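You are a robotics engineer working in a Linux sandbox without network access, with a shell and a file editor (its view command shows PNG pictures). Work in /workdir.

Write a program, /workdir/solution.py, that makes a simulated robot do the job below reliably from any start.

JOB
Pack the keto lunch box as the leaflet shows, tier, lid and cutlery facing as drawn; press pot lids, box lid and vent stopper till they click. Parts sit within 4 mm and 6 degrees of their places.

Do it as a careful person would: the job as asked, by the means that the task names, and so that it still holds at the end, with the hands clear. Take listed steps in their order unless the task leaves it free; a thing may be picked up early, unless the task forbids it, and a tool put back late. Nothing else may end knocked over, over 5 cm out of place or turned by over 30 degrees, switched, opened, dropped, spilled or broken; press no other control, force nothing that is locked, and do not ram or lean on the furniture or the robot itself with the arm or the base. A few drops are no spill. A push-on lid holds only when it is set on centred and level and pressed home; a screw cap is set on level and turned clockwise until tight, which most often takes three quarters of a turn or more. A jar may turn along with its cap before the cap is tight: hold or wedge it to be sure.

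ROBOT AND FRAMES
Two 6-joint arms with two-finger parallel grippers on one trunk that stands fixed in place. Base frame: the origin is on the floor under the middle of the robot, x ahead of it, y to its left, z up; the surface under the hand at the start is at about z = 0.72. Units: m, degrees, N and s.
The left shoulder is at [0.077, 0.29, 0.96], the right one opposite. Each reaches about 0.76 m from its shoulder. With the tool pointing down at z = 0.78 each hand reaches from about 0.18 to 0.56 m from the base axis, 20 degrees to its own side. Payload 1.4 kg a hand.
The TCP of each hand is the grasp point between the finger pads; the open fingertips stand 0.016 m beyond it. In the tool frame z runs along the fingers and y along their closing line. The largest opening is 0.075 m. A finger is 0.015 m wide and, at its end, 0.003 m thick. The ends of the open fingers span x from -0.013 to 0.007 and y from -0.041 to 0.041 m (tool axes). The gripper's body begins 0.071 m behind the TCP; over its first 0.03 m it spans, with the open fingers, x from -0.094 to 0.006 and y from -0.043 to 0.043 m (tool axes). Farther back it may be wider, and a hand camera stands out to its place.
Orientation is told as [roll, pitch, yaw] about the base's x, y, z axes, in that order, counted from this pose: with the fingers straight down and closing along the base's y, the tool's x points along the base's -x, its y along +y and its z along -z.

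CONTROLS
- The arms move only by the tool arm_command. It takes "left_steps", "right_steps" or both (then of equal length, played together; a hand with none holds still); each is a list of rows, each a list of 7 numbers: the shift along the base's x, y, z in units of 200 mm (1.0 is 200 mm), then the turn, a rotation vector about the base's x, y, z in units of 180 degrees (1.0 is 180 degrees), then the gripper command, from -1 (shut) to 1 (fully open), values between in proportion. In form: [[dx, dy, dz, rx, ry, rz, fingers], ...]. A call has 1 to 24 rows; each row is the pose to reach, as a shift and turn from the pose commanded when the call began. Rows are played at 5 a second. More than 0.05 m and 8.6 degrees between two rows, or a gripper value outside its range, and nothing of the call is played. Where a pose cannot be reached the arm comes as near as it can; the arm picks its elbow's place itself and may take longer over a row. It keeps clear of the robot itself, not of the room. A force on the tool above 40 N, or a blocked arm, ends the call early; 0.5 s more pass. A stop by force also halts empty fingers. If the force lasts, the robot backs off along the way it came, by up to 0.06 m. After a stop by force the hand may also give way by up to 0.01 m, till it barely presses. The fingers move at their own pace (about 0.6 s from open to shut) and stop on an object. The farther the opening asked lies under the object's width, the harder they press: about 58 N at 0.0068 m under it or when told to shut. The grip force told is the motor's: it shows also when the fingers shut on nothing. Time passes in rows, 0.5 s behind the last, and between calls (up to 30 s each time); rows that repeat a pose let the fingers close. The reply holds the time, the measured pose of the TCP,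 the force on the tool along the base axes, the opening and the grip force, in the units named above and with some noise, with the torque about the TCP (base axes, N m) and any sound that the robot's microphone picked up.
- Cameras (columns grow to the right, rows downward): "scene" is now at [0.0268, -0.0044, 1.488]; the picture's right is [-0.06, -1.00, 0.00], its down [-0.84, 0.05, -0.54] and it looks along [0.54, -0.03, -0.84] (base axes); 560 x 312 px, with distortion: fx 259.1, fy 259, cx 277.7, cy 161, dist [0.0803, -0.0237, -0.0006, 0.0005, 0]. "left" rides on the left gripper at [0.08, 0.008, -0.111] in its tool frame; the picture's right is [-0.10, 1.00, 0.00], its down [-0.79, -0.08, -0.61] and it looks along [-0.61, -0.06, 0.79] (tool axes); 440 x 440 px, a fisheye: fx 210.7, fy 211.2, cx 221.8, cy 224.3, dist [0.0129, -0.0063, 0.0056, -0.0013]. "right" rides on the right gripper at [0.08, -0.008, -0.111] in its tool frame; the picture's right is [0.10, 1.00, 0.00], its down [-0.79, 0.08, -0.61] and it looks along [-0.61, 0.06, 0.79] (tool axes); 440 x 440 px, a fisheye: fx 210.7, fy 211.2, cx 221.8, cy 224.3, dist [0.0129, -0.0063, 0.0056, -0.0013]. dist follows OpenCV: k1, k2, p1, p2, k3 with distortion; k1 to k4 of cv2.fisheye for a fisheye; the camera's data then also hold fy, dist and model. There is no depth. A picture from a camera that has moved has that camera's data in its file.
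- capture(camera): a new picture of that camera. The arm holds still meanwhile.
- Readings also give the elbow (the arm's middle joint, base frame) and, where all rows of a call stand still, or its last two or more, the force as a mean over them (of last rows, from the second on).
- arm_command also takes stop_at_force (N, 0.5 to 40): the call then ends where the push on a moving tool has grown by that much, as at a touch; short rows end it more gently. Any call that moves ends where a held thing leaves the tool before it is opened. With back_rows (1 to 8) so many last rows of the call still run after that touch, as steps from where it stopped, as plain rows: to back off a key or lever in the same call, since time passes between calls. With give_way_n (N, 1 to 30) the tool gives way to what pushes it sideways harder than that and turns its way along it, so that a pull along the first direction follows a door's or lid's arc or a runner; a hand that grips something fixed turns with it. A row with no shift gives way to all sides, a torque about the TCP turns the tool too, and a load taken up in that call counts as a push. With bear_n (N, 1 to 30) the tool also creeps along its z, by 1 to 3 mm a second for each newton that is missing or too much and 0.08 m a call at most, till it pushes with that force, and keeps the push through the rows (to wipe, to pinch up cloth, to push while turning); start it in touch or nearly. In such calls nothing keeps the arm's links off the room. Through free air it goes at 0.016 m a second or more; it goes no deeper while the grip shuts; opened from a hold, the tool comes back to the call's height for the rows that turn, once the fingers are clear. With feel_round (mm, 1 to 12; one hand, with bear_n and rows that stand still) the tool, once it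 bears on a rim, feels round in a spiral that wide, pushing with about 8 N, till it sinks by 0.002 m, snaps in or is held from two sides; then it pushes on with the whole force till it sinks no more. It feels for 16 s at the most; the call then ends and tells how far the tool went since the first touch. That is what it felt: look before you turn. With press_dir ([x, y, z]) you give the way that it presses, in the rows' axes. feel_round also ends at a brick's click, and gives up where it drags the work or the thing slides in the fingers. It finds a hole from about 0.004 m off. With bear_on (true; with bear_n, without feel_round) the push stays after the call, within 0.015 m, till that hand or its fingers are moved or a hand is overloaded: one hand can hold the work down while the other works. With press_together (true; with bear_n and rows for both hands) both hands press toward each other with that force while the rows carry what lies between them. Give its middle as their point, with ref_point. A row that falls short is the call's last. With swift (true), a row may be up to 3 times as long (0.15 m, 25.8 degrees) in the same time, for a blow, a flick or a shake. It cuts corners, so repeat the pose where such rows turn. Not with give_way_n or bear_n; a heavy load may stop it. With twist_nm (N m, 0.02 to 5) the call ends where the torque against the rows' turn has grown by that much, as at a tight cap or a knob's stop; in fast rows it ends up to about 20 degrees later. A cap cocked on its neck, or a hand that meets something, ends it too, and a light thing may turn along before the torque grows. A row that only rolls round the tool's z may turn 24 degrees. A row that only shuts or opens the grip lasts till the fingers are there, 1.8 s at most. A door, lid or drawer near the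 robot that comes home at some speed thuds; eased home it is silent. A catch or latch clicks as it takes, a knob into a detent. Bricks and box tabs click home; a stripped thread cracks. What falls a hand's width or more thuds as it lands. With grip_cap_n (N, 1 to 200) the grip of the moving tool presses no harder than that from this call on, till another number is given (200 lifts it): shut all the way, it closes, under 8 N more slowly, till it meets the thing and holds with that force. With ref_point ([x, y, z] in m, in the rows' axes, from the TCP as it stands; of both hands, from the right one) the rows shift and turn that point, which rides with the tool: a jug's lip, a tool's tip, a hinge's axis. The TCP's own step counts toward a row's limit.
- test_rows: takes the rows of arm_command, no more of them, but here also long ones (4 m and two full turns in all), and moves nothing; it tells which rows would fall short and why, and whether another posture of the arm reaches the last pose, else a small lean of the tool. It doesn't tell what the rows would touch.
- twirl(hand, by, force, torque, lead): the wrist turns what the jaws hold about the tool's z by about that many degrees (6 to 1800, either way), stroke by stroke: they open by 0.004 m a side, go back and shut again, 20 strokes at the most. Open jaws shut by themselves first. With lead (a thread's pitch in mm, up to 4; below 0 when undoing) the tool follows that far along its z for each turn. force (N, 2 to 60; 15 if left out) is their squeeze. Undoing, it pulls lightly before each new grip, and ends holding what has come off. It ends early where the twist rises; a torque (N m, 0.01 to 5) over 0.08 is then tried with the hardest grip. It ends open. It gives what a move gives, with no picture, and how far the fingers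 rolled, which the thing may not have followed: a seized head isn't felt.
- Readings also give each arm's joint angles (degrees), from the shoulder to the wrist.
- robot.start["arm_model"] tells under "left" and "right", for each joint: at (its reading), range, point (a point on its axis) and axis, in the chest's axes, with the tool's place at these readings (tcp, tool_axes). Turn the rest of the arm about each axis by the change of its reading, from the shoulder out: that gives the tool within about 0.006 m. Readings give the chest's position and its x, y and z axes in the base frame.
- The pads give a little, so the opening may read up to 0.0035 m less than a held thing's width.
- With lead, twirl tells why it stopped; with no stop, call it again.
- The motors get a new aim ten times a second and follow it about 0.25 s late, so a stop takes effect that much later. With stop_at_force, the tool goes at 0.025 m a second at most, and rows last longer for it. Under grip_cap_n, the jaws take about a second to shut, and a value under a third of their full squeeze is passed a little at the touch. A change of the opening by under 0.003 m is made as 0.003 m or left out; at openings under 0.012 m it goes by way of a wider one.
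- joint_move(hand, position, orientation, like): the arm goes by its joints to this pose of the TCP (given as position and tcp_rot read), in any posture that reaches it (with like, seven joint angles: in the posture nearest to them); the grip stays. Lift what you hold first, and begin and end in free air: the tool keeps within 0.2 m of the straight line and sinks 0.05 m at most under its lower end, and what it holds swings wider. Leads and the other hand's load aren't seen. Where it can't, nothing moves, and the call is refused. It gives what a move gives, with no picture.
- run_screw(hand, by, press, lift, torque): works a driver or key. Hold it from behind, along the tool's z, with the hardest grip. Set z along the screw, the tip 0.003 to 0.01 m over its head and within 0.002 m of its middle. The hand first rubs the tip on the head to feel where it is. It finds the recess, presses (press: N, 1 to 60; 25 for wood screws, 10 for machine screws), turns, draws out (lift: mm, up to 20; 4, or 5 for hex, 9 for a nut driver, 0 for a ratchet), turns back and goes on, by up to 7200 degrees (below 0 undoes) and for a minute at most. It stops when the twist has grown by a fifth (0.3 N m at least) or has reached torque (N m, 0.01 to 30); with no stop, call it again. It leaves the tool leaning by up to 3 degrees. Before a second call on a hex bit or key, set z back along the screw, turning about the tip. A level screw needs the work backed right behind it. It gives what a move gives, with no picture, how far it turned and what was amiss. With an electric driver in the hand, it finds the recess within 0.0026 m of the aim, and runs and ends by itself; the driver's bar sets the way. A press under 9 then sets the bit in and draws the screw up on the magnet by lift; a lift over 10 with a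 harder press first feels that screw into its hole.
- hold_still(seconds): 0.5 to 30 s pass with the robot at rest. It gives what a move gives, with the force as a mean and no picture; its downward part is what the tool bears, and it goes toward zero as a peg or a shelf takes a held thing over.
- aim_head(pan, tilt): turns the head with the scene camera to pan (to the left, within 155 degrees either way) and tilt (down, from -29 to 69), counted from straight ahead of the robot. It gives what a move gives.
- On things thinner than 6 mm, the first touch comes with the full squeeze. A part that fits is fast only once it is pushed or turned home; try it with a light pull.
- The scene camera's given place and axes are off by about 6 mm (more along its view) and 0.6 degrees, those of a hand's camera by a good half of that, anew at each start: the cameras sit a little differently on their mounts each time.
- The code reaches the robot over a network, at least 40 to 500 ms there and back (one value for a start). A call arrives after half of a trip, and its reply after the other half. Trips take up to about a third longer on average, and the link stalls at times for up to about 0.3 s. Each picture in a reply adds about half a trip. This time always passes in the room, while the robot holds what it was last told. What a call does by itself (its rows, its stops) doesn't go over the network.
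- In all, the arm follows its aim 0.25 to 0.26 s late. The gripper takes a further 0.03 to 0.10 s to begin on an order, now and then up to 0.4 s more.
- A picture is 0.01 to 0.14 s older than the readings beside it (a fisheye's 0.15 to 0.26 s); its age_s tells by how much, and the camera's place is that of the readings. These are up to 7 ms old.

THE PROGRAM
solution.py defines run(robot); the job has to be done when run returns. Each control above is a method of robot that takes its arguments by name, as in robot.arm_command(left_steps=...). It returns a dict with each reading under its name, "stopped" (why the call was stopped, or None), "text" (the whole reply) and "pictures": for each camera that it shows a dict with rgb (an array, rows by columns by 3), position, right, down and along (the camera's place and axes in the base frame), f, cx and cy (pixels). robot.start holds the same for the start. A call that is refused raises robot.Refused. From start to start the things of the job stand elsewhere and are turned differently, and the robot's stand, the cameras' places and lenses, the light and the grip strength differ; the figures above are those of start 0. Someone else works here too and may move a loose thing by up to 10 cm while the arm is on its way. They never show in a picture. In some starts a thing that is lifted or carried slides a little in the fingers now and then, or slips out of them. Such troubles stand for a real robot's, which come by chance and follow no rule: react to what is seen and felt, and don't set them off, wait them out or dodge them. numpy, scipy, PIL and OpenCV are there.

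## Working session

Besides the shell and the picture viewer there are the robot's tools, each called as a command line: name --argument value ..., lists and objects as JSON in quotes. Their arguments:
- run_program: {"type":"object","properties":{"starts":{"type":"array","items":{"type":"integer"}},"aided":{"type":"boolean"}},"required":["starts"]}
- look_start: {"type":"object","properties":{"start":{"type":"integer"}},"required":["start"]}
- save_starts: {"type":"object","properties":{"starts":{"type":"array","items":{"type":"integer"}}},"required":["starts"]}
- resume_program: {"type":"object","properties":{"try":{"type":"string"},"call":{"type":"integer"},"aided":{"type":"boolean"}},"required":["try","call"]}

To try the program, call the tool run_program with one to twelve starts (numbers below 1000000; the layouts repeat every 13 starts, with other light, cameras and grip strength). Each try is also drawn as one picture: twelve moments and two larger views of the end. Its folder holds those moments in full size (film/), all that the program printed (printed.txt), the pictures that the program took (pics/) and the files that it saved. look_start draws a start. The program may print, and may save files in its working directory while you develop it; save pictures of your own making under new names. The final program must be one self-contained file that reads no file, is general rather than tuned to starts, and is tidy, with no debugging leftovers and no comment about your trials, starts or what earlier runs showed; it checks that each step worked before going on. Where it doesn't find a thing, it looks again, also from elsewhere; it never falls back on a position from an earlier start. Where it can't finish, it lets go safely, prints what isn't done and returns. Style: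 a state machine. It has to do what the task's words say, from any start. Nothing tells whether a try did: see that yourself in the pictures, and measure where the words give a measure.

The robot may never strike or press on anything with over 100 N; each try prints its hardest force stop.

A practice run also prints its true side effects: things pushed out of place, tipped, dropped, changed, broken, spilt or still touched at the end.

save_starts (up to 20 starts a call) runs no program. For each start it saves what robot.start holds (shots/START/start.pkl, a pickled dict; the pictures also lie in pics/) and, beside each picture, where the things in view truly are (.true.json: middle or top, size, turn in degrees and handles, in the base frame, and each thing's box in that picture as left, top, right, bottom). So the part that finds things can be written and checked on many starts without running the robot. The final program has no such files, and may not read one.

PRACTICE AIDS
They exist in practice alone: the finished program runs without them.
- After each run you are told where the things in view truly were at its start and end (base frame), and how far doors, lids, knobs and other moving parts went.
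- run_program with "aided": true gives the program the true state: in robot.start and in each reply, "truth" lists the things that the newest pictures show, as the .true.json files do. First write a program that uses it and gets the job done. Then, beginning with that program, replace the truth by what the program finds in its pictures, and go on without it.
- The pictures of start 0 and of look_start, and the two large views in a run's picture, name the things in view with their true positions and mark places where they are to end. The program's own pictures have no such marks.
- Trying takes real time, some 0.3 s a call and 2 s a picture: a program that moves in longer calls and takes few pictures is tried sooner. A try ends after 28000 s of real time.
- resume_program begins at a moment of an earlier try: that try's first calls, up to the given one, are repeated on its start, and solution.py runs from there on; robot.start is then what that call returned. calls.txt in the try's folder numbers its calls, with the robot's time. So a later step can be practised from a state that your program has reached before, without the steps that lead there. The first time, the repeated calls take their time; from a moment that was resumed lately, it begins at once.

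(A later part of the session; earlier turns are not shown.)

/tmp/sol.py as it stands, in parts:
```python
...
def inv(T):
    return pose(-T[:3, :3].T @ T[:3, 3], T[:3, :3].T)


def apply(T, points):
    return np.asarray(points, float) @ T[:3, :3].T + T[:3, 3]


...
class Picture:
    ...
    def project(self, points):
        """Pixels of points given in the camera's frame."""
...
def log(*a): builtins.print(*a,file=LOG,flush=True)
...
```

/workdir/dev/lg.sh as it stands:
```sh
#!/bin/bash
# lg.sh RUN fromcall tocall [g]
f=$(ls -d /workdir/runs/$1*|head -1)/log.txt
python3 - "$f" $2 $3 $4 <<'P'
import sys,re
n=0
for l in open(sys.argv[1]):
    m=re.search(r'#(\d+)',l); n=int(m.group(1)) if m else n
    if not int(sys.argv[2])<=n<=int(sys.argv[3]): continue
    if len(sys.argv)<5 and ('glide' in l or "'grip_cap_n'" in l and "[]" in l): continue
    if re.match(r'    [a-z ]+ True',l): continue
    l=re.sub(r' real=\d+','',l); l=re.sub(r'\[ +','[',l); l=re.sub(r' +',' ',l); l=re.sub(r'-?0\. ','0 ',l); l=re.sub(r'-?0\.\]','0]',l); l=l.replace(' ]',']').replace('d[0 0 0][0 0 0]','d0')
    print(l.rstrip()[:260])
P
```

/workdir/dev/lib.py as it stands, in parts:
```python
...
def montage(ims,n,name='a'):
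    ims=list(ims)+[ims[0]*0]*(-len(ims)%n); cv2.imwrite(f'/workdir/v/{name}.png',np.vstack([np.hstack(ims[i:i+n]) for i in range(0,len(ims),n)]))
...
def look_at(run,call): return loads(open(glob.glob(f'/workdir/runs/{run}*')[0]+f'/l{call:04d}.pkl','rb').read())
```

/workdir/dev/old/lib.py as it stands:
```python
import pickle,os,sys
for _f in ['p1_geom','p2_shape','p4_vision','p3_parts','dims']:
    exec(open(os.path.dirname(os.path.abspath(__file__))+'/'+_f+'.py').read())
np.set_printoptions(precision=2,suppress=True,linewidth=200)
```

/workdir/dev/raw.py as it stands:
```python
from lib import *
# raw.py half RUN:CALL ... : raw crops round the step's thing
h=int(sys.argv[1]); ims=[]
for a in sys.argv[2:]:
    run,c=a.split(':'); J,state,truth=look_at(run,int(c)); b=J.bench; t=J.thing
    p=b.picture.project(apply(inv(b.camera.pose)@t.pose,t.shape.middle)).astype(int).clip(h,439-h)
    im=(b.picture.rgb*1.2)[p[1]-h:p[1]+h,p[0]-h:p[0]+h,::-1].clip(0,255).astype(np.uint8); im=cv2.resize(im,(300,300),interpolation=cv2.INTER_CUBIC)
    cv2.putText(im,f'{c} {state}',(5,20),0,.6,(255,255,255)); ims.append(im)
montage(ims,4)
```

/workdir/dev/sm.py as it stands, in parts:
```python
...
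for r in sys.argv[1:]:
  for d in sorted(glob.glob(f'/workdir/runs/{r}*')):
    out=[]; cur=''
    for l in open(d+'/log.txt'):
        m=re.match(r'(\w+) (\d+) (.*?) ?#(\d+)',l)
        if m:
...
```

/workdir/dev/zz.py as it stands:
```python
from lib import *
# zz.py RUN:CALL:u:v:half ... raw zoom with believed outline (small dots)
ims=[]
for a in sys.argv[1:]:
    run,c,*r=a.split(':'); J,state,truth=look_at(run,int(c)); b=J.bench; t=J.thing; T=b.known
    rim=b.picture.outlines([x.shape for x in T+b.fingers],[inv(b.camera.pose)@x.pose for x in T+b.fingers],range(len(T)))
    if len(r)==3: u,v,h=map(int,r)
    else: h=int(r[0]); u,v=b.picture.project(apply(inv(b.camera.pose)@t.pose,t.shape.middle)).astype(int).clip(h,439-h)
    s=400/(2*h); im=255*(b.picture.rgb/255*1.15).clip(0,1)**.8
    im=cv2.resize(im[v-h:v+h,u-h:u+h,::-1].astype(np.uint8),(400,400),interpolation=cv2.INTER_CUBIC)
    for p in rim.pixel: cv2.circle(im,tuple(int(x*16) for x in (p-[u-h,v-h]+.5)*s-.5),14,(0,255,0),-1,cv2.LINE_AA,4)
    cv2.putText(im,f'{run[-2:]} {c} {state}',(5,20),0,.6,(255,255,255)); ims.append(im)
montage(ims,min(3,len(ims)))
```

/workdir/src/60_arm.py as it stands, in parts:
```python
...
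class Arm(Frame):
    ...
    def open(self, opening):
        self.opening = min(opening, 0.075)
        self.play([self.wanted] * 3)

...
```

```bash
cd /workdir && dev/lg.sh 021_start21 231 272 g | cut -c1-240; dev/lg.sh 021_start13 357 372 g | cut -c1-240
```

```text
 look #231 cam[-0.5 -0.7 0.3] | box 140 0.89 d[0 -0.2 -0.1][0 0 0] | cheese 104 0.78 d[0.1 0.1 -0.3][0.1 -0.2 0] | err[-4. 3.1 1.6] tilt 0.2/0 | off[-0.3 -1.7 -1.2][-0.1 -0.3 -0.2] lift -1.1 Fz -0.5 w 51.0
 truth [0.336, -0.464, 0.751] [0.742, 0.761] -81.0 0
next_step 8 cheese #231 t=668
plan 8 cheese #231 t=668
 grasp right lean -8 yaw -108 -> 30 [592.2 -247.3 749.7] [264.2 -457.4 766.8]
approach 8 cheese #231 t=668
 look #234 cam[0.2 -0.8 0.4] | cheese 104 0.90 d0 | err[-1.7 0.9 0.1] tilt 0.3/0
pick 8 cheese #234 t=680
 glide #235 miss [-0.8 2.7 -1.1][0.1 0.3 -0.1] bias [0 0 0][0 0 0] F [11.9, 0.2, -1.5]
 look #238 cam[-1.6 2. -2.6] | cheese 104 0.87 d0 | err[-1.8 0.9 0.2] tilt 0.3/0
 glide #239 miss [-0.2 -1.2 -0.8][0.1 0.1 0] bias [-0.4 1.3 -0.6][0.1 0.2 0] F [4.7, -0.3, -0.2]
 #240 {'grip_cap_n': 5} [] w 0.0435 g 6.5 F [7.7, 0.2, 0.3]
 #241 {'grip_cap_n': 5} [] w 0.0435 g 7.0 F [6.1, -0.8, 1.2]
 look #242 cam[0 -0.4 0] | err[-0.8 1. 0.1] tilt 0.2/0
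 glide #243 miss [2.8 -0.2 3.8][0.2 -0.6 0.1] bias [-0.5 0.7 -1.][0.1 0.2 0] F [7.6, -0.7, -1.4]
carry 8 cheese #243 t=702
 look #245 cam[-0.1 -0.1 -0.3] | cheese 78 0.86 d0 | err[-0.7 0.1 0] tilt 2.4/2 | off[-90.8 -370.2 55.9][2.6 1. -138.2] lift 55.3 Fz -2.6 w 43.5
 look #248 cam[0.1 0.1 0.2] | box 128 0.76 d[0.6 1.4 1.2][1.5 0.2 0.1] | cheese 78 0.78 d0 | err[-4.5 4.5 1.4] tilt 1.4/1 | off[2.4 -3.6 68.7][0.9 -2.3 -0.4] lift 69.7 Fz -1.6 w 43.5
 glide #249 miss [1.4 -1.3 2.3][-0.4 -0.4 -0.2] bias [-0.5 0.7 -1.][0.1 0.2 0] F [0.3, -0.4, -0.9]
align 8 cheese #249 t=718
 glide #250 miss [0.3 -0.3 -0.7][-0.3 0.1 0] bias [0.2 0.1 0.2][-0.1 0 -0.1] F [-0.2, 0.0, 0.3]
 look #251 cam[-0.5 -0.1 0] | box 110 0.75 d[-0.9 5.4 2.8][4.2 0.3 -0.3] | cheese 76 0.75 d0 | err[-4.8 4.7 1.4] tilt 1.3/2 | off[2. 2.9 8.3][2.8 -3.1 0.2] lift 9.4 Fz 0.3 w 43.2
 glide #252 miss [0.6 -0.2 1.2][-0.2 -0.2 0.2] bias [0.4 0 -0.2][-0.2 0.1 -0.1] F [-0.3, -0.6, 0.0]
 look #253 cam[-0.3 0 0.1] | box 125 0.70 d[0.2 4.4 3.2][4.2 0.1 0] | cheese 77 0.74 d0 | err[-4.2 3.7 1.4] tilt 5.2/6 | off[2.5 1.5 5.9][3. -3.3 -0.2] lift 7.0 Fz 0.0 w 43.2
 glide #254 miss [0.7 0 0.2][0 -0.1 -0.1] bias [0.7 -0.1 0.4][-0.4 -0.1 0] F [0.5, -0.1, -1.9]
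 look #255 cam[-0.3 0.2 -0.3] | box 125 0.66 d[-0.3 7.4 2.1][4.8 0.2 0.3] | cheese 77 0.74 d0 | err[-4.2 3.4 1.5] tilt 9.5/10 | off[4.2 3.4 8.3][3.5 -3.6 -0.1] lift 8.6 Fz -1.9 w 43.2
 glide #256 miss [-0.1 0.9 -0.3][0 0.1 0.1] bias [1. -0.1 0.5][-0.3 -0.1 0] F [0.6, 1.3, -0.2]
 look #257 cam[-0.3 0.1 0] | box 116 0.56 d[-3. 6.2 1.][3.8 2.2 0.3] | cheese 77 0.70 d0 | err[-3.9 4.4 2.] tilt 14.6/15 | off[0.6 3.6 12.1][4.3 -1.2 -0.4] lift 12.0 Fz -0.2 w 43.2
lower 8 cheese #257 t=741
 glide #258 miss [-1. 1.9 -4.6][1. -0.2 0] bias [1. 0.3 0.3][-0.3 -0.1 0] F [-1.7, 0.6, 4.6]
 look #259 cam[-0.4 0.1 0] | box 125 0.60 d[-1.3 4.4 1.][2.9 1.4 0.1] | cheese 80 0.62 d[0.7 2.1 -0.6][-1.4 0.5 0] | err[-5.3 2.7 -0.5] tilt 19.5/5 | off[0.3 5.2 5.7][2.5 -0.3 0.1] lift 4.6 Fz 4.6 w 43.2
 rub #260 2 N miss [0.9 0.1 0.1][0.2 -0.4 0.2] F [0.6, 1.8, 2.4]
 glide #261 miss [-0.2 0.1 -4.3][0.1 -0.2 0.2] bias [1. 0.3 0.3][-0.3 -0.1 0] F [-1.6, 0.5, 5.4]
 look #262 cam[-0.1 -0.2 -0.3] | box 119 0.53 d[-0.2 0.8 1.8][0.5 0.4 0.1] | cheese 80 0.66 d0 | err[-5.1 2.2 -0.5] tilt 21.4/3 | off[-0.4 -0.1 1.6][0.9 0 -0.3] lift 1.9 Fz 5.4 w 43.2
release 8 cheese #262 t=759
 glide #265 miss [3. -0.8 2.7][-0.4 -0.5 -0.2] bias [0 0 0][0 0 0] F [0.3, -0.3, -0.8]
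check 8 cheese #266 t=769
 look #267 cam[-0.3 0.2 0.3] | box 124 0.46 d[1. -3.5 1.][0.2 -1.5 -0.2] | cheese 96 0.83 d[-1.9 -6. -8.6][-2.5 -1. 0.4] | err[-0.7 6.3 -5.3] tilt 23.4/0 | off[-2.7 -6.6 -8.6][-2.5 -1. 0.1] lift -4.5 Fz -2.5 w 51.3
 look #270 cam[0 -0.4 0.1] | box 96 0.03 d[2.7 1.9 1.8][0.1 -1.8 1.4] | cheese 81 0.78 d[3.7 4.9 -2.7][5.2 1.6 -0.1] | err[-2.9 3.2 -4.9] tilt 20.7/0 | off[1.1 -1.8 -11.5][2.7 0.6 0] lift -9.5 Fz 0.2 w 51.3
 look #272 cam[0 -0.2 0.2] | box 129 0.41 d[1.9 -4.6 1.3][-0.9 -3.6 0] | cheese 81 0.87 d[-2.7 -6.8 -3.6][-0.9 0.8 0] | err[-2.1 5.4 -1.9] tilt 21.6/0 | off[-1.7 -8.4 -15.4][1.8 1.4 0] lift -11.3 Fz 0.5 w 51.3
 truth [0.287, -0.46, 0.751] [0.742, 0.761] 44.0 0
 truth [0.336, -0.465, 0.751] [0.742, 0.761] -81.0 0
next_step 8 cheese #272 t=782
plan 8 cheese #272 t=782
 grasp right lean 8 yaw 30 -> 162 [283.1 -451.9 761.7] [306.8 41. 741.6]
next_step 8 cheese #272 t=782
seek 8 cheese #272 t=782
 look #357 cam[0.3 0.2 -0.5] | box 153 0.90 d[0 -0.1 0][0 0 0] | pot lid 57 0.88 d[0.2 0 -0.2][-0.8 0.3 0] | off[0.7 -1.4 0.4][-0.1 0.4 0.1] lift 0.6 Fz -0.4 w 56.4
next_step 9 pot lid #357 t=1107
plan 9 pot lid #357 t=1107
 grasp right lean -8 yaw -114 -> -114 [370 -300.8 776.1] [371.3 -300 775.7]
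approach 9 pot lid #357 t=1107
 look #359 cam[-0.4 -0.7 -0.5] | pot lid 53 0.89 d[0.2 0 -0.3][0.4 0.3 0]
pick 9 pot lid #359 t=1113
 glide #360 miss [0.7 -0.3 -0.1][0.2 0 -0.2] bias [0 0 0][0 0 0] F [1.8, -0.2, -0.1]
 look #361 cam[0 -0.8 -0.2] | pot lid 48 0.89 d[0.8 -0.5 -0.7][2.1 7.3 0]
 glide #362 miss [0.4 0.3 -0.7][0 -0.2 0.2] bias [0.4 -0.1 -0.1][0.1 0 -0.1] F [0.4, -0.4, -0.9]
 #363 {'grip_cap_n': 32} [] w 0.0481 g 28.7 F [-1.4, 0.3, 0.7]
 look #364 cam[-0.1 -0.4 -0.4]
 glide #365 miss [3. -0.8 3.3][0 -0.8 -0.2] bias [0.6 0 -0.4][0.1 -0.1 0] F [-0.9, 0.5, -1.6]
carry 9 pot lid #365 t=1134
 #366 {} ['stopped in row 3 (right hand): the held thing left the tool; the commanded pose is now the measured one'] w 0.0085 g 0.1 F [0.5, 0.5, 0.9]
recover 9 pot lid #366 t=1136
 glide #369 miss [-0.1 -0.6 0.8][0.2 0.1 -0.3] bias [0 0 0][0 0 0] F [-0.2, 0.4, -0.3]
lost 9 pot lid #369 t=1145
withdraw 9 pot lid #369 t=1145
 glide #371 miss [1.7 0.3 2.5][-0.1 -0.5 0.1] bias [0 0 0][0 0 0] F [-0.3, 0.9, -2.1]
next_step 9 pot lid #372 t=1153
seek 9 pot lid #372 t=1153
```

```bash
cd /workdir && ls runs/020_start1/film | head -20; python3 -c "
import cv2
im=cv2.imread('runs/020_start1/film.png'); print(im.shape); cv2.imwrite('v/a.png',im)"
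```

```text
00_0s.png
01_32s.png
02_65s.png
03_87s.png
04_111s.png
05_151s.png
06_196s.png
07_249s.png
08_316s.png
09_378s.png
10_478s.png
11_565s.png
(1000, 1280, 3)
```

View /workdir/v/a.png

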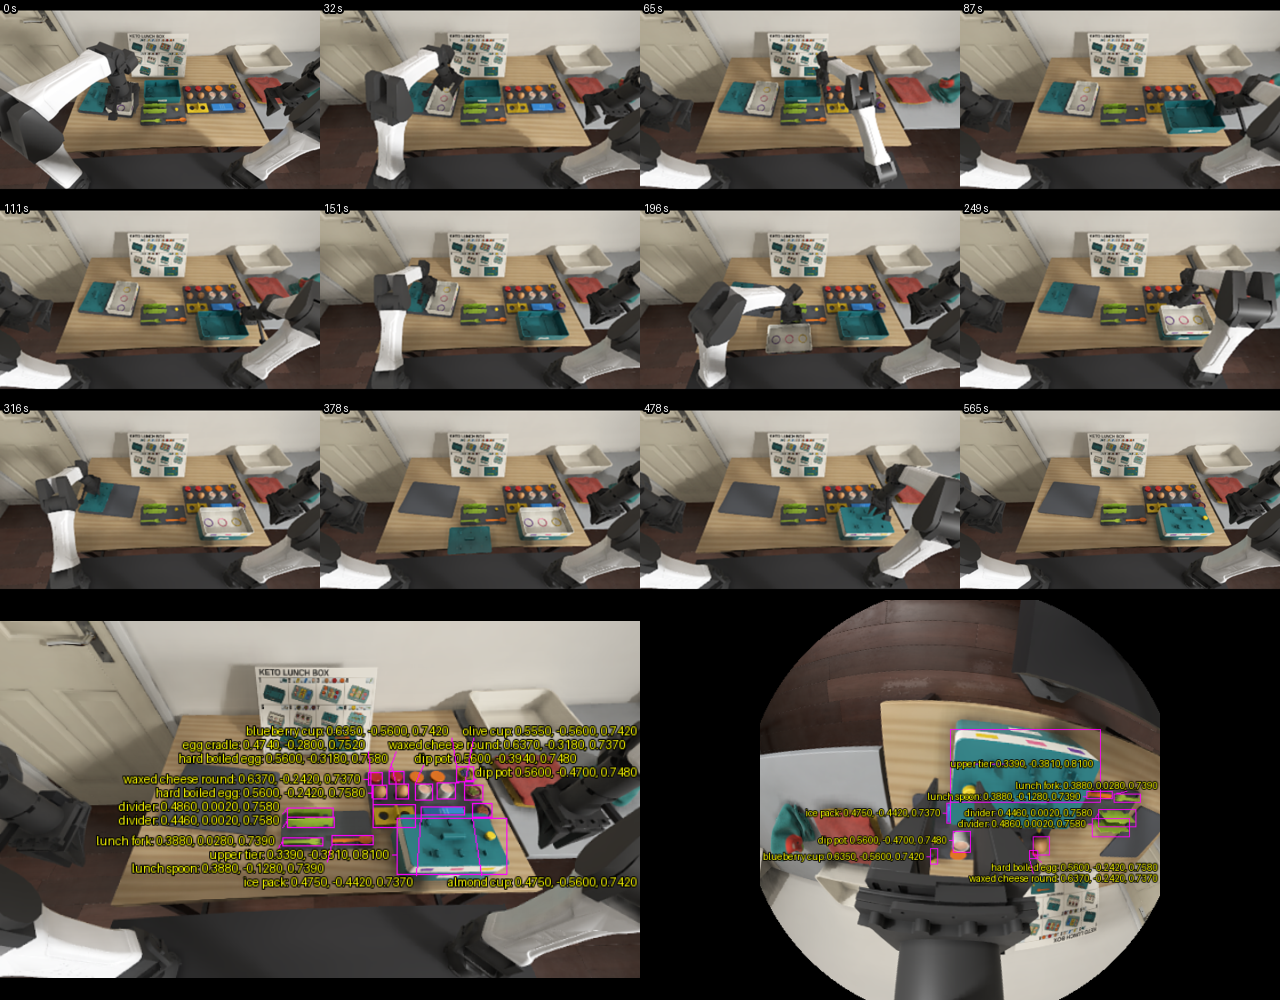

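```bash
cd /workdir && for r in 019_start1 020_start0 020_start3 018_start2 021_start14 021_start19 021_start22; do echo $r; grep -E "^next_step" runs/$r/log.txt | awk '{print $(NF-2),$(NF-1),$NF}' | tr '\n' ';' | cut -c1-700; echo; done
```

```text
019_start1

020_start0
#15 t=55 real=125;#38 t=119 real=228;#62 t=190 real=325;#91 t=274 real=454;#120 t=357 real=584;#147 t=434 real=702;#175 t=518 real=821;

020_start3
#15 t=62 real=140;#40 t=139 real=247;#66 t=217 real=357;#96 t=305 real=498;

018_start2
#15 t=62 real=127;#40 t=137 real=236;#67 t=217 real=335;#92 t=287 real=418;#123 t=383 real=591;#157 t=492 real=767;

021_start14
#15 t=50 real=101;#39 t=117 real=185;#68 t=200 real=327;#96 t=278 real=486;#96 t=278 real=487;#98 t=282 real=493;#98 t=282 real=494;#100 t=285 real=499;#100 t=285 real=500;#102 t=288 real=505;#102 t=288 real=505;

021_start19
#15 t=60 real=113;#41 t=140 real=207;#65 t=207 real=343;#94 t=300 real=517;#121 t=384 real=658;#149 t=467 real=789;#176 t=548 real=930;#208 t=656 real=1094;#237 t=750 real=1199;#265 t=842 real=1291;#288 t=917 real=1402;#325 t=1033 real=1605;#366 t=1168 real=1881;#407 t=1296 real=2159;#468 t=1509 real=2520;#525 t=1705 real=2913;#562 t=1824 real=3143;#598 t=1936 real=3374;

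021_start22
#15 t=57 real=113;#39 t=129 real=200;#63 t=194 real=329;#94 t=295 real=528;#120 t=373 real=660;#146 t=444 real=782;#175 t=539 real=945;#202 t=621 real=1076;#230 t=708 real=1185;#257 t=792 real=1272;#279 t=860 real=1372;#312 t=958 real=1547;#348 t=1066 real=1746;#384 t=1173 real=1983;#419 t=1274 real=2187;#457 t=1387 real=2355;#496 t=1506 real=2568;#531 t=1607 real=2758;
grep: runs/019_start1/log.txt: No such file or directory
```

```bash
cd /workdir && dev/lg.sh 021_start19 288 326 | cut -c1-220; cd dev; python3 raw.py 60 021_start19:297 021_start19:306 021_start19:320 021_start19:323 021_start19:325 021_start22:310 021_start22:312 021_start25:331
```

```text
 look #288 cam[0.3 0.4 0.1] | pot lid 58 0.81 d[0.2 0.1 0.3][-0.1 -0.3 0] | off[-0.1 -0.6 0.3][-0.1 -0.3 0] lift 0.4 Fz -2.2 w 56.2
next_step 9 pot lid #288 t=917
plan 9 pot lid #288 t=917
 grasp right lean -4 yaw 54 -> -102 [312. 41.7 738.1] [369.2 -302.4 776.]
approach 9 pot lid #288 t=917
 look #290 cam[0.7 0.9 0.6] | pot lid 58 0.89 d[0.4 -0.2 -0.2][0 -0.1 0]
pick 9 pot lid #290 t=923
 look #292 cam[0.3 0.3 -0.1] | pot lid 58 0.74 d[-0.3 0 0.3][0 -0.1 0]
 look #295 cam[0.3 -0.2 -0.1]
carry 9 pot lid #296 t=944
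 look #298 cam[0.9 0.2 0] | pot lid 46 0.85 d0 | off[-334.4 -65.1 51.7][-0.5 -0.1 156.4] lift 51.9 Fz -1.8 w 48.4
 look #301 cam[-0.1 0 -0.1] | box 93 0.58 d[-0.2 -0.1 0][0 0 0] | pot lid 45 0.83 d0 | off[-1.9 -2.8 58.][-0.9 -0.1 0.8] lift 58.4 Fz -1.1 w 48.4
align 9 pot lid #302 t=962
 look #306 cam[0.1 -0.9 0] | box 88 0.58 d[-0.1 0 0][0 0 0] | pot lid 44 0.67 d0 | off[0.3 -1.7 9.7][-0.4 0 0.1] lift 9.9 Fz 0.0 w 48.4
 look #308 cam[-0.3 0.8 -0.3] | box 86 0.58 d0 | pot lid 44 0.69 d0 | off[-0.4 0.6 10.6][0.2 0.1 0.2] lift 10.7 Fz 0.2 w 48.2
lower 9 pot lid #308 t=985
 look #310 cam[-0.4 -0.5 0] | box 84 0.54 d0 | pot lid 45 0.69 d0 | off[-0.3 0.4 1.2][0.1 0.1 0] lift 1.2 Fz -0.3 w 48.2
press 9 pot lid #310 t=992
 press #311 10 N miss [1.3 1.5 0.4][0.2 -0.2 0.3] F [-0.6, 0.9, 9.8]
 look #312 cam[0.7 1.2 0.5] | box 84 0.53 d0 | pot lid 45 0.70 d0 | off[0.3 -0.7 0.2][-0.2 -0.1 -0.2] lift 0.2 Fz 9.8 w 48.2
 press #313 18 N miss [1.7 0.4 1.][0 -0.5 0.3] F [-0.9, 1.1, 17.2]
 look #314 cam[0.7 0.4 0.4] | box 84 0.53 d0 | pot lid 29 0.87 d[1.9 -0.4 0.1][1.4 6.7 0] | off[2. -1.5 -0.4][1. 6.8 -0.3] lift 2.5 Fz 17.2 w 48.2
 #315 {} ['heard: snap'] w 0.0478 g 29.7 F [-2.1, -0.4, 20.5]
 press #315 25 N miss [2.8 1. 3.6][-0.9 -0.5 0.6] F [-2.1, -0.4, 20.5]
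 look #316 cam[1.5 -0.6 0.6] | box 83 0.63 d[0 -0.5 -0.2][-0.3 -0.4 0.1] | pot lid 32 0.86 d0 | off[1.6 -0.9 -2.1][0 1.3 -0.9] lift -1.5 Fz 20.5 w 47.8
release 9 pot lid #316 t=1012
check 9 pot lid #320 t=1022
 look #321 cam[-0.2 -1.2 -0.4] | box 92 0.63 d[-0.2 0 -0.1][0 0.2 0] | pot lid 55 0.91 d[-0.3 -3.2 0.7][1. 10 0] | off[0.5 -1.3 0.7][1.1 10 -0.8] lift 5.0 Fz -2.4 w 55.8
 look #323 cam[0 -0.6 -0.4] | box 153 0.89 d[-0.1 0.2 0.1][0.1 0 0] | pot lid 58 0.90 d[-0.8 0.1 0.7][-2.3 1.2 0] | off[-0.2 -1.3 1.6][-1.2 11.2 -0.6] lift 6.3 Fz -0.4 w 55.8
 look #325 cam[0 -0.6 -0.3] | box 87 0.91 d[-0.1 0.2 0.2][0.1 0.1 0] | pot lid 58 0.88 d[0 -0.1 -0.7][0.5 -0.4 0] | off[-0.4 -1.4 0.8][-0.7 10.7 -0.6] lift 5.4 Fz -0.3 w 55.8
next_step 9 pot lid #325 t=1033
plan 9 pot lid #325 t=1033
 grasp right lean 6 yaw -8 -> 6 [369.2 -302. 776.5] [370.3 -298.9 776.]
approach 9 pot lid #325 t=1033Traceback (most recent call last):
  File "/workdir/dev/raw.py", line 5, in <module>
    run,c=a.split(':'); J,state,truth=look_at(run,int(c)); b=J.bench; t=J.thing
                                      ~~~~~~~^^^^^^^^^^^^
  File "/workdir/dev/lib.py", line 95, in look_at
    def look_at(run,call): return loads(open(glob.glob(f'/workdir/runs/{run}*')[0]+f'/l{call:04d}.pkl','rb').read())
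                                        ~~~~^^^^^^^^^^^^^^^^^^^^^^^^^^^^^^^^^^^^^^^^^^^^^^^^^^^^^^^^^^^^^^^^
FileNotFoundError: [Errno 2] No such file or directory: '/workdir/runs/021_start19/l0297.pkl'
```

```bash
cd /workdir/dev; python3 zz.py 021_start19:308:60 021_start19:312:60 021_start19:314:60 021_start19:316:60 021_start19:321:60 021_start19:323:50
```

```text
(no output)
```

View /workdir/v/a.png

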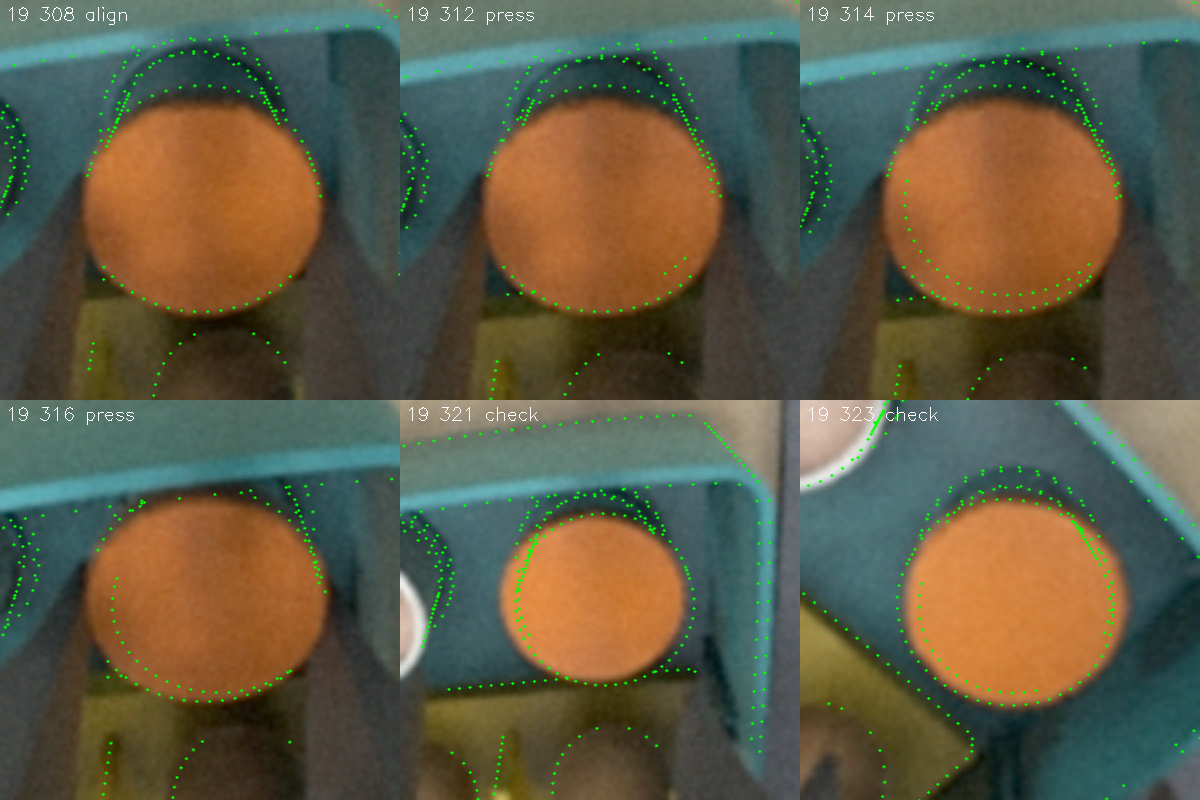

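```bash
cd /workdir/dev; cat > gal.py <<'E'
from lib import *
# gal.py name states half n runs... : gallery of raw crops of a thing
name,states,h,n=sys.argv[1],sys.argv[2].split(','),int(sys.argv[3]),int(sys.argv[4]); ims=[]
import re
for r in sys.argv[5:]:
  for d in sorted(glob.glob(f'/workdir/runs/{r}*')):
    calls={s:[] for s in states}; st=nm=None
    for l in open(d+'/log.txt'):
        m=re.match(r'(\w+) (\d+) (.*?) ?#(\d+)',l)
        if m: st,nm=m[1],m[3]
        m=re.match(r'  look #(\d+)',l)
        if m and nm==name and st in states: calls[st].append(int(m[1]))
    for s in states:
      for c in calls[s][:n] if n>0 else calls[s][-n:-n+1]:
        J,state,truth=look_at(d.split('/')[-1],c); b=J.bench; t=J.thing
        p=b.picture.project(apply(inv(b.camera.pose)@t.pose,t.shape.middle)).astype(int).clip(h,439-h)
        im=255*(b.picture.rgb/255*1.15).clip(0,1)**.8
        im=im[p[1]-h:p[1]+h,p[0]-h:p[0]+h,::-1].astype(np.uint8); im=cv2.resize(im,(200,200),interpolation=cv2.INTER_CUBIC)
        cv2.putText(im,f'{d[-2:]} {c} {state}',(3,12),0,.45,(255,255,255)); ims.append(im)
montage(ims,6)
E
python3 gal.py 'pot lid' approach,carry,check 55 2 021_start13 021_start19 021_start22 021_start25
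```

```text
(no output)
```

View /workdir/v/a.png

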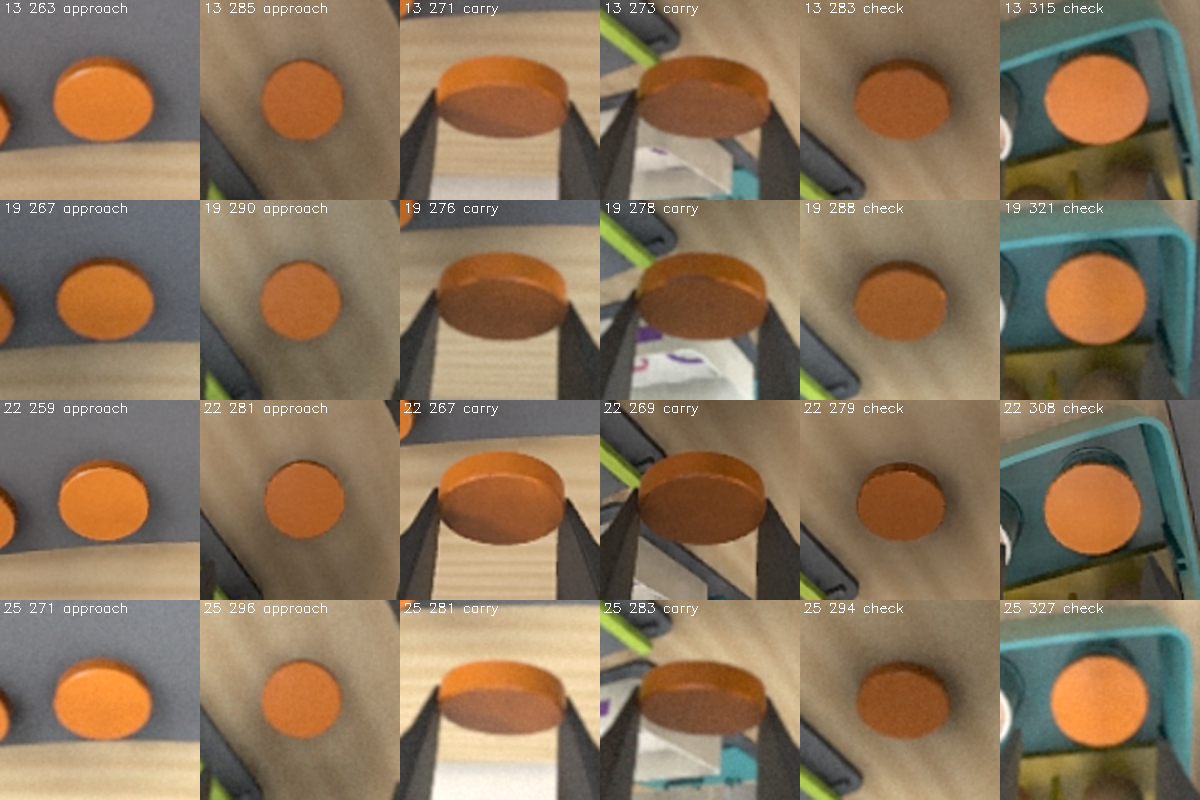

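```bash
cd /workdir/dev; cat ov.py; ./lg.sh 021_start22 279 312 | cut -c1-200; python3 -c "
import cv2,numpy as np
f=['021_start22/o0292','021_start22/o0297','021_start21/o0251','021_start21/o0248']
import os
ims=[cv2.imread('/workdir/runs/'+x+'.jpg') for x in f if os.path.exists('/workdir/runs/'+x+'.jpg')]
print(len(ims))
ims+= [ims[0]*0]*(4-len(ims))
cv2.imwrite('/workdir/v/a.png',np.vstack([np.hstack(ims[:2]),np.hstack(ims[2:])]))"
```

```text
import sys,glob,cv2,numpy as np
d=glob.glob(f'/workdir/runs/{sys.argv[1]}*')[0]; a=sys.argv[2:]; fs=sorted(glob.glob(d+'/o*.jpg')); num=lambda f:int(f[-8:-4])
sel=[f for f in fs if int(a[0].split('-')[0])<=num(f)<=int(a[0].split('-')[1])] if '-' in a[0] else [f for f in fs if str(num(f)) in a]
ims=[cv2.imread(f) for f in sel]; ims=[cv2.resize(i,(660,500)) if i.shape[1]!=660 else i for i in ims]
n=3 if len(ims)>4 or len(ims)==3 else 2
if len(ims)>6: n=4; ims=[cv2.resize(i,(495,375),interpolation=cv2.INTER_AREA) for i in ims]
ims+=[ims[0]*0]*(-len(ims)%n); cv2.imwrite('/workdir/v/a.png',np.vstack([np.hstack(ims[i:i+n]) for i in range(0,len(ims),n)]))
 look #279 cam[-0.5 0.9 0.2] | pot lid 58 0.72 d[0.4 -0.1 0.4][-0.1 -0.5 0] | off[2.8 -0.6 0.4][-0.1 -0.5 -0.1] lift 0.6 Fz -2.0 w 56.0
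next_step 9 pot lid #279 t=860
plan 9 pot lid #279 t=860
 grasp right lean -4 yaw 54 -> -114 [313.2 44.4 738.2] [369.4 -300.4 775.9]
approach 9 pot lid #279 t=860
 look #281 cam[0.1 1. 0.2] | pot lid 58 0.91 d[0.1 0.2 0][-0.1 0 0]
pick 9 pot lid #281 t=866
 look #283 cam[-0.5 0.2 -0.5] | pot lid 58 0.85 d[0.1 0 0.3][0 -0.3 0]
 look #286 cam[0 0.6 0.3]
carry 9 pot lid #287 t=886
 look #289 cam[-0.2 1.1 0.4] | pot lid 44 0.86 d0 | off[-313. -135.5 51.9][-0.3 -0.7 168.4] lift 52.5 Fz -1.6 w 47.7
 look #292 cam[-0.4 -0.1 0.3] | box 91 0.30 d[-0.1 -0.1 0][0 0 0] | pot lid 46 0.82 d0 | off[0.4 -2.3 58.7][-0.9 -0.7 0.7] lift 59.2 Fz -0.6 w 47.7
align 9 pot lid #293 t=904
 look #295 cam[-0.4 -1.1 0.2] | box 87 0.29 d[-0.1 0 0][0 0 0] | pot lid 43 0.73 d0 | off[1.2 -0.9 10][-0.1 -0.3 -0.3] lift 10.1 Fz -0.9 w 47.7
lower 9 pot lid #295 t=910
 look #297 cam[-1. -0.4 -0.2] | box 84 0.29 d[-0.4 0.1 -0.4][-0.1 0.3 -0.1] | pot lid 44 0.70 d0 | off[0 -0.4 1.9][0.2 -0.2 0.1] lift 2.1 Fz 0.0 w 47.7
press 9 pot lid #297 t=916
 press #298 10 N miss [2.3 1.1 0.3][0.3 -0.4 -0.2] F [0.8, 1.0, 9.3]
 look #299 cam[0.9 0.4 0.6] | box 84 0.30 d[0.2 0.2 0][0 0 0] | pot lid 42 0.74 d0 | off[0.9 -1.5 0.3][-0.3 -0.4 0.3] lift 0.5 Fz 9.3 w 47.7
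 press #300 18 N miss [3. 0 1.2][0.3 -0.7 -0.2] F [2.2, 0.6, 17.5]
 look #301 cam[1. -0.2 0.4] | box 84 0.30 d[0 0.1 -0.2][0.1 0 0] | pot lid 39 0.71 d0 | off[0.8 -2.2 -0.7][-0.6 -0.4 0.2] lift -0.4 Fz 17.5 w 47.7
 #302 {} ['heard: snap'] w 0.0477 g 27.7 F [3.2, 0.9, 21.6]
 press #302 25 N miss [5.4 -0.8 3.6][0.1 -1.2 -0.2] F [3.2, 0.9, 21.6]
 look #303 cam[1.7 -0.4 0.7] | box 84 0.30 d[-0.2 -0.1 -0.2][0 0 0] | pot lid 35 0.69 d0 | off[0.7 -3.8 -2.7][-1. -0.4 0.1] lift -2.2 Fz 21.6 w 47.7
release 9 pot lid #303 t=936
check 9 pot lid #307 t=946
 look #308 cam[-0.8 -1.2 -0.2] | box 91 0.30 d[0.1 -0.2 0.2][0.5 -0.1 0.2] | pot lid 48 0.91 d[4.3 -4. -1.5][0 6.8 -0.2] | off[1.9 -2.3 -1.5][0 6.8 0.3] lift 1.4 Fz -3.3 w 55.7
 look #310 cam[-0.4 -0.8 -0.2] | box 125 0.88 d[0 -0.2 0.2][-0.3 -0.2 -0.1] | pot lid 55 0.91 d[-0.9 0.2 1.8][-3.3 1.7 0.1] | off[1.2 -2.1 0.3][-3.3 8.6 0.6] lift 4.2 Fz 1.1 w 55.7
 look #312 cam[0.1 -0.1 -0.2] | box 87 0.92 d[0 0.2 0.6][0 -0.2 0] | pot lid 58 0.91 d[-0.5 -0.3 0.1][0.5 0 0] | off[0.8 -2.4 0.5][-2.9 8.6 0.6] lift 4.3 Fz 0.2 w 55.7
next_step 9 pot lid #312 t=958
plan 9 pot lid #312 t=958
 grasp right lean -15 yaw -115 -> -114 [366.8 -303.3 775.5] [369. -300.3 775.7]
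approach 9 pot lid #312 t=958
4
```

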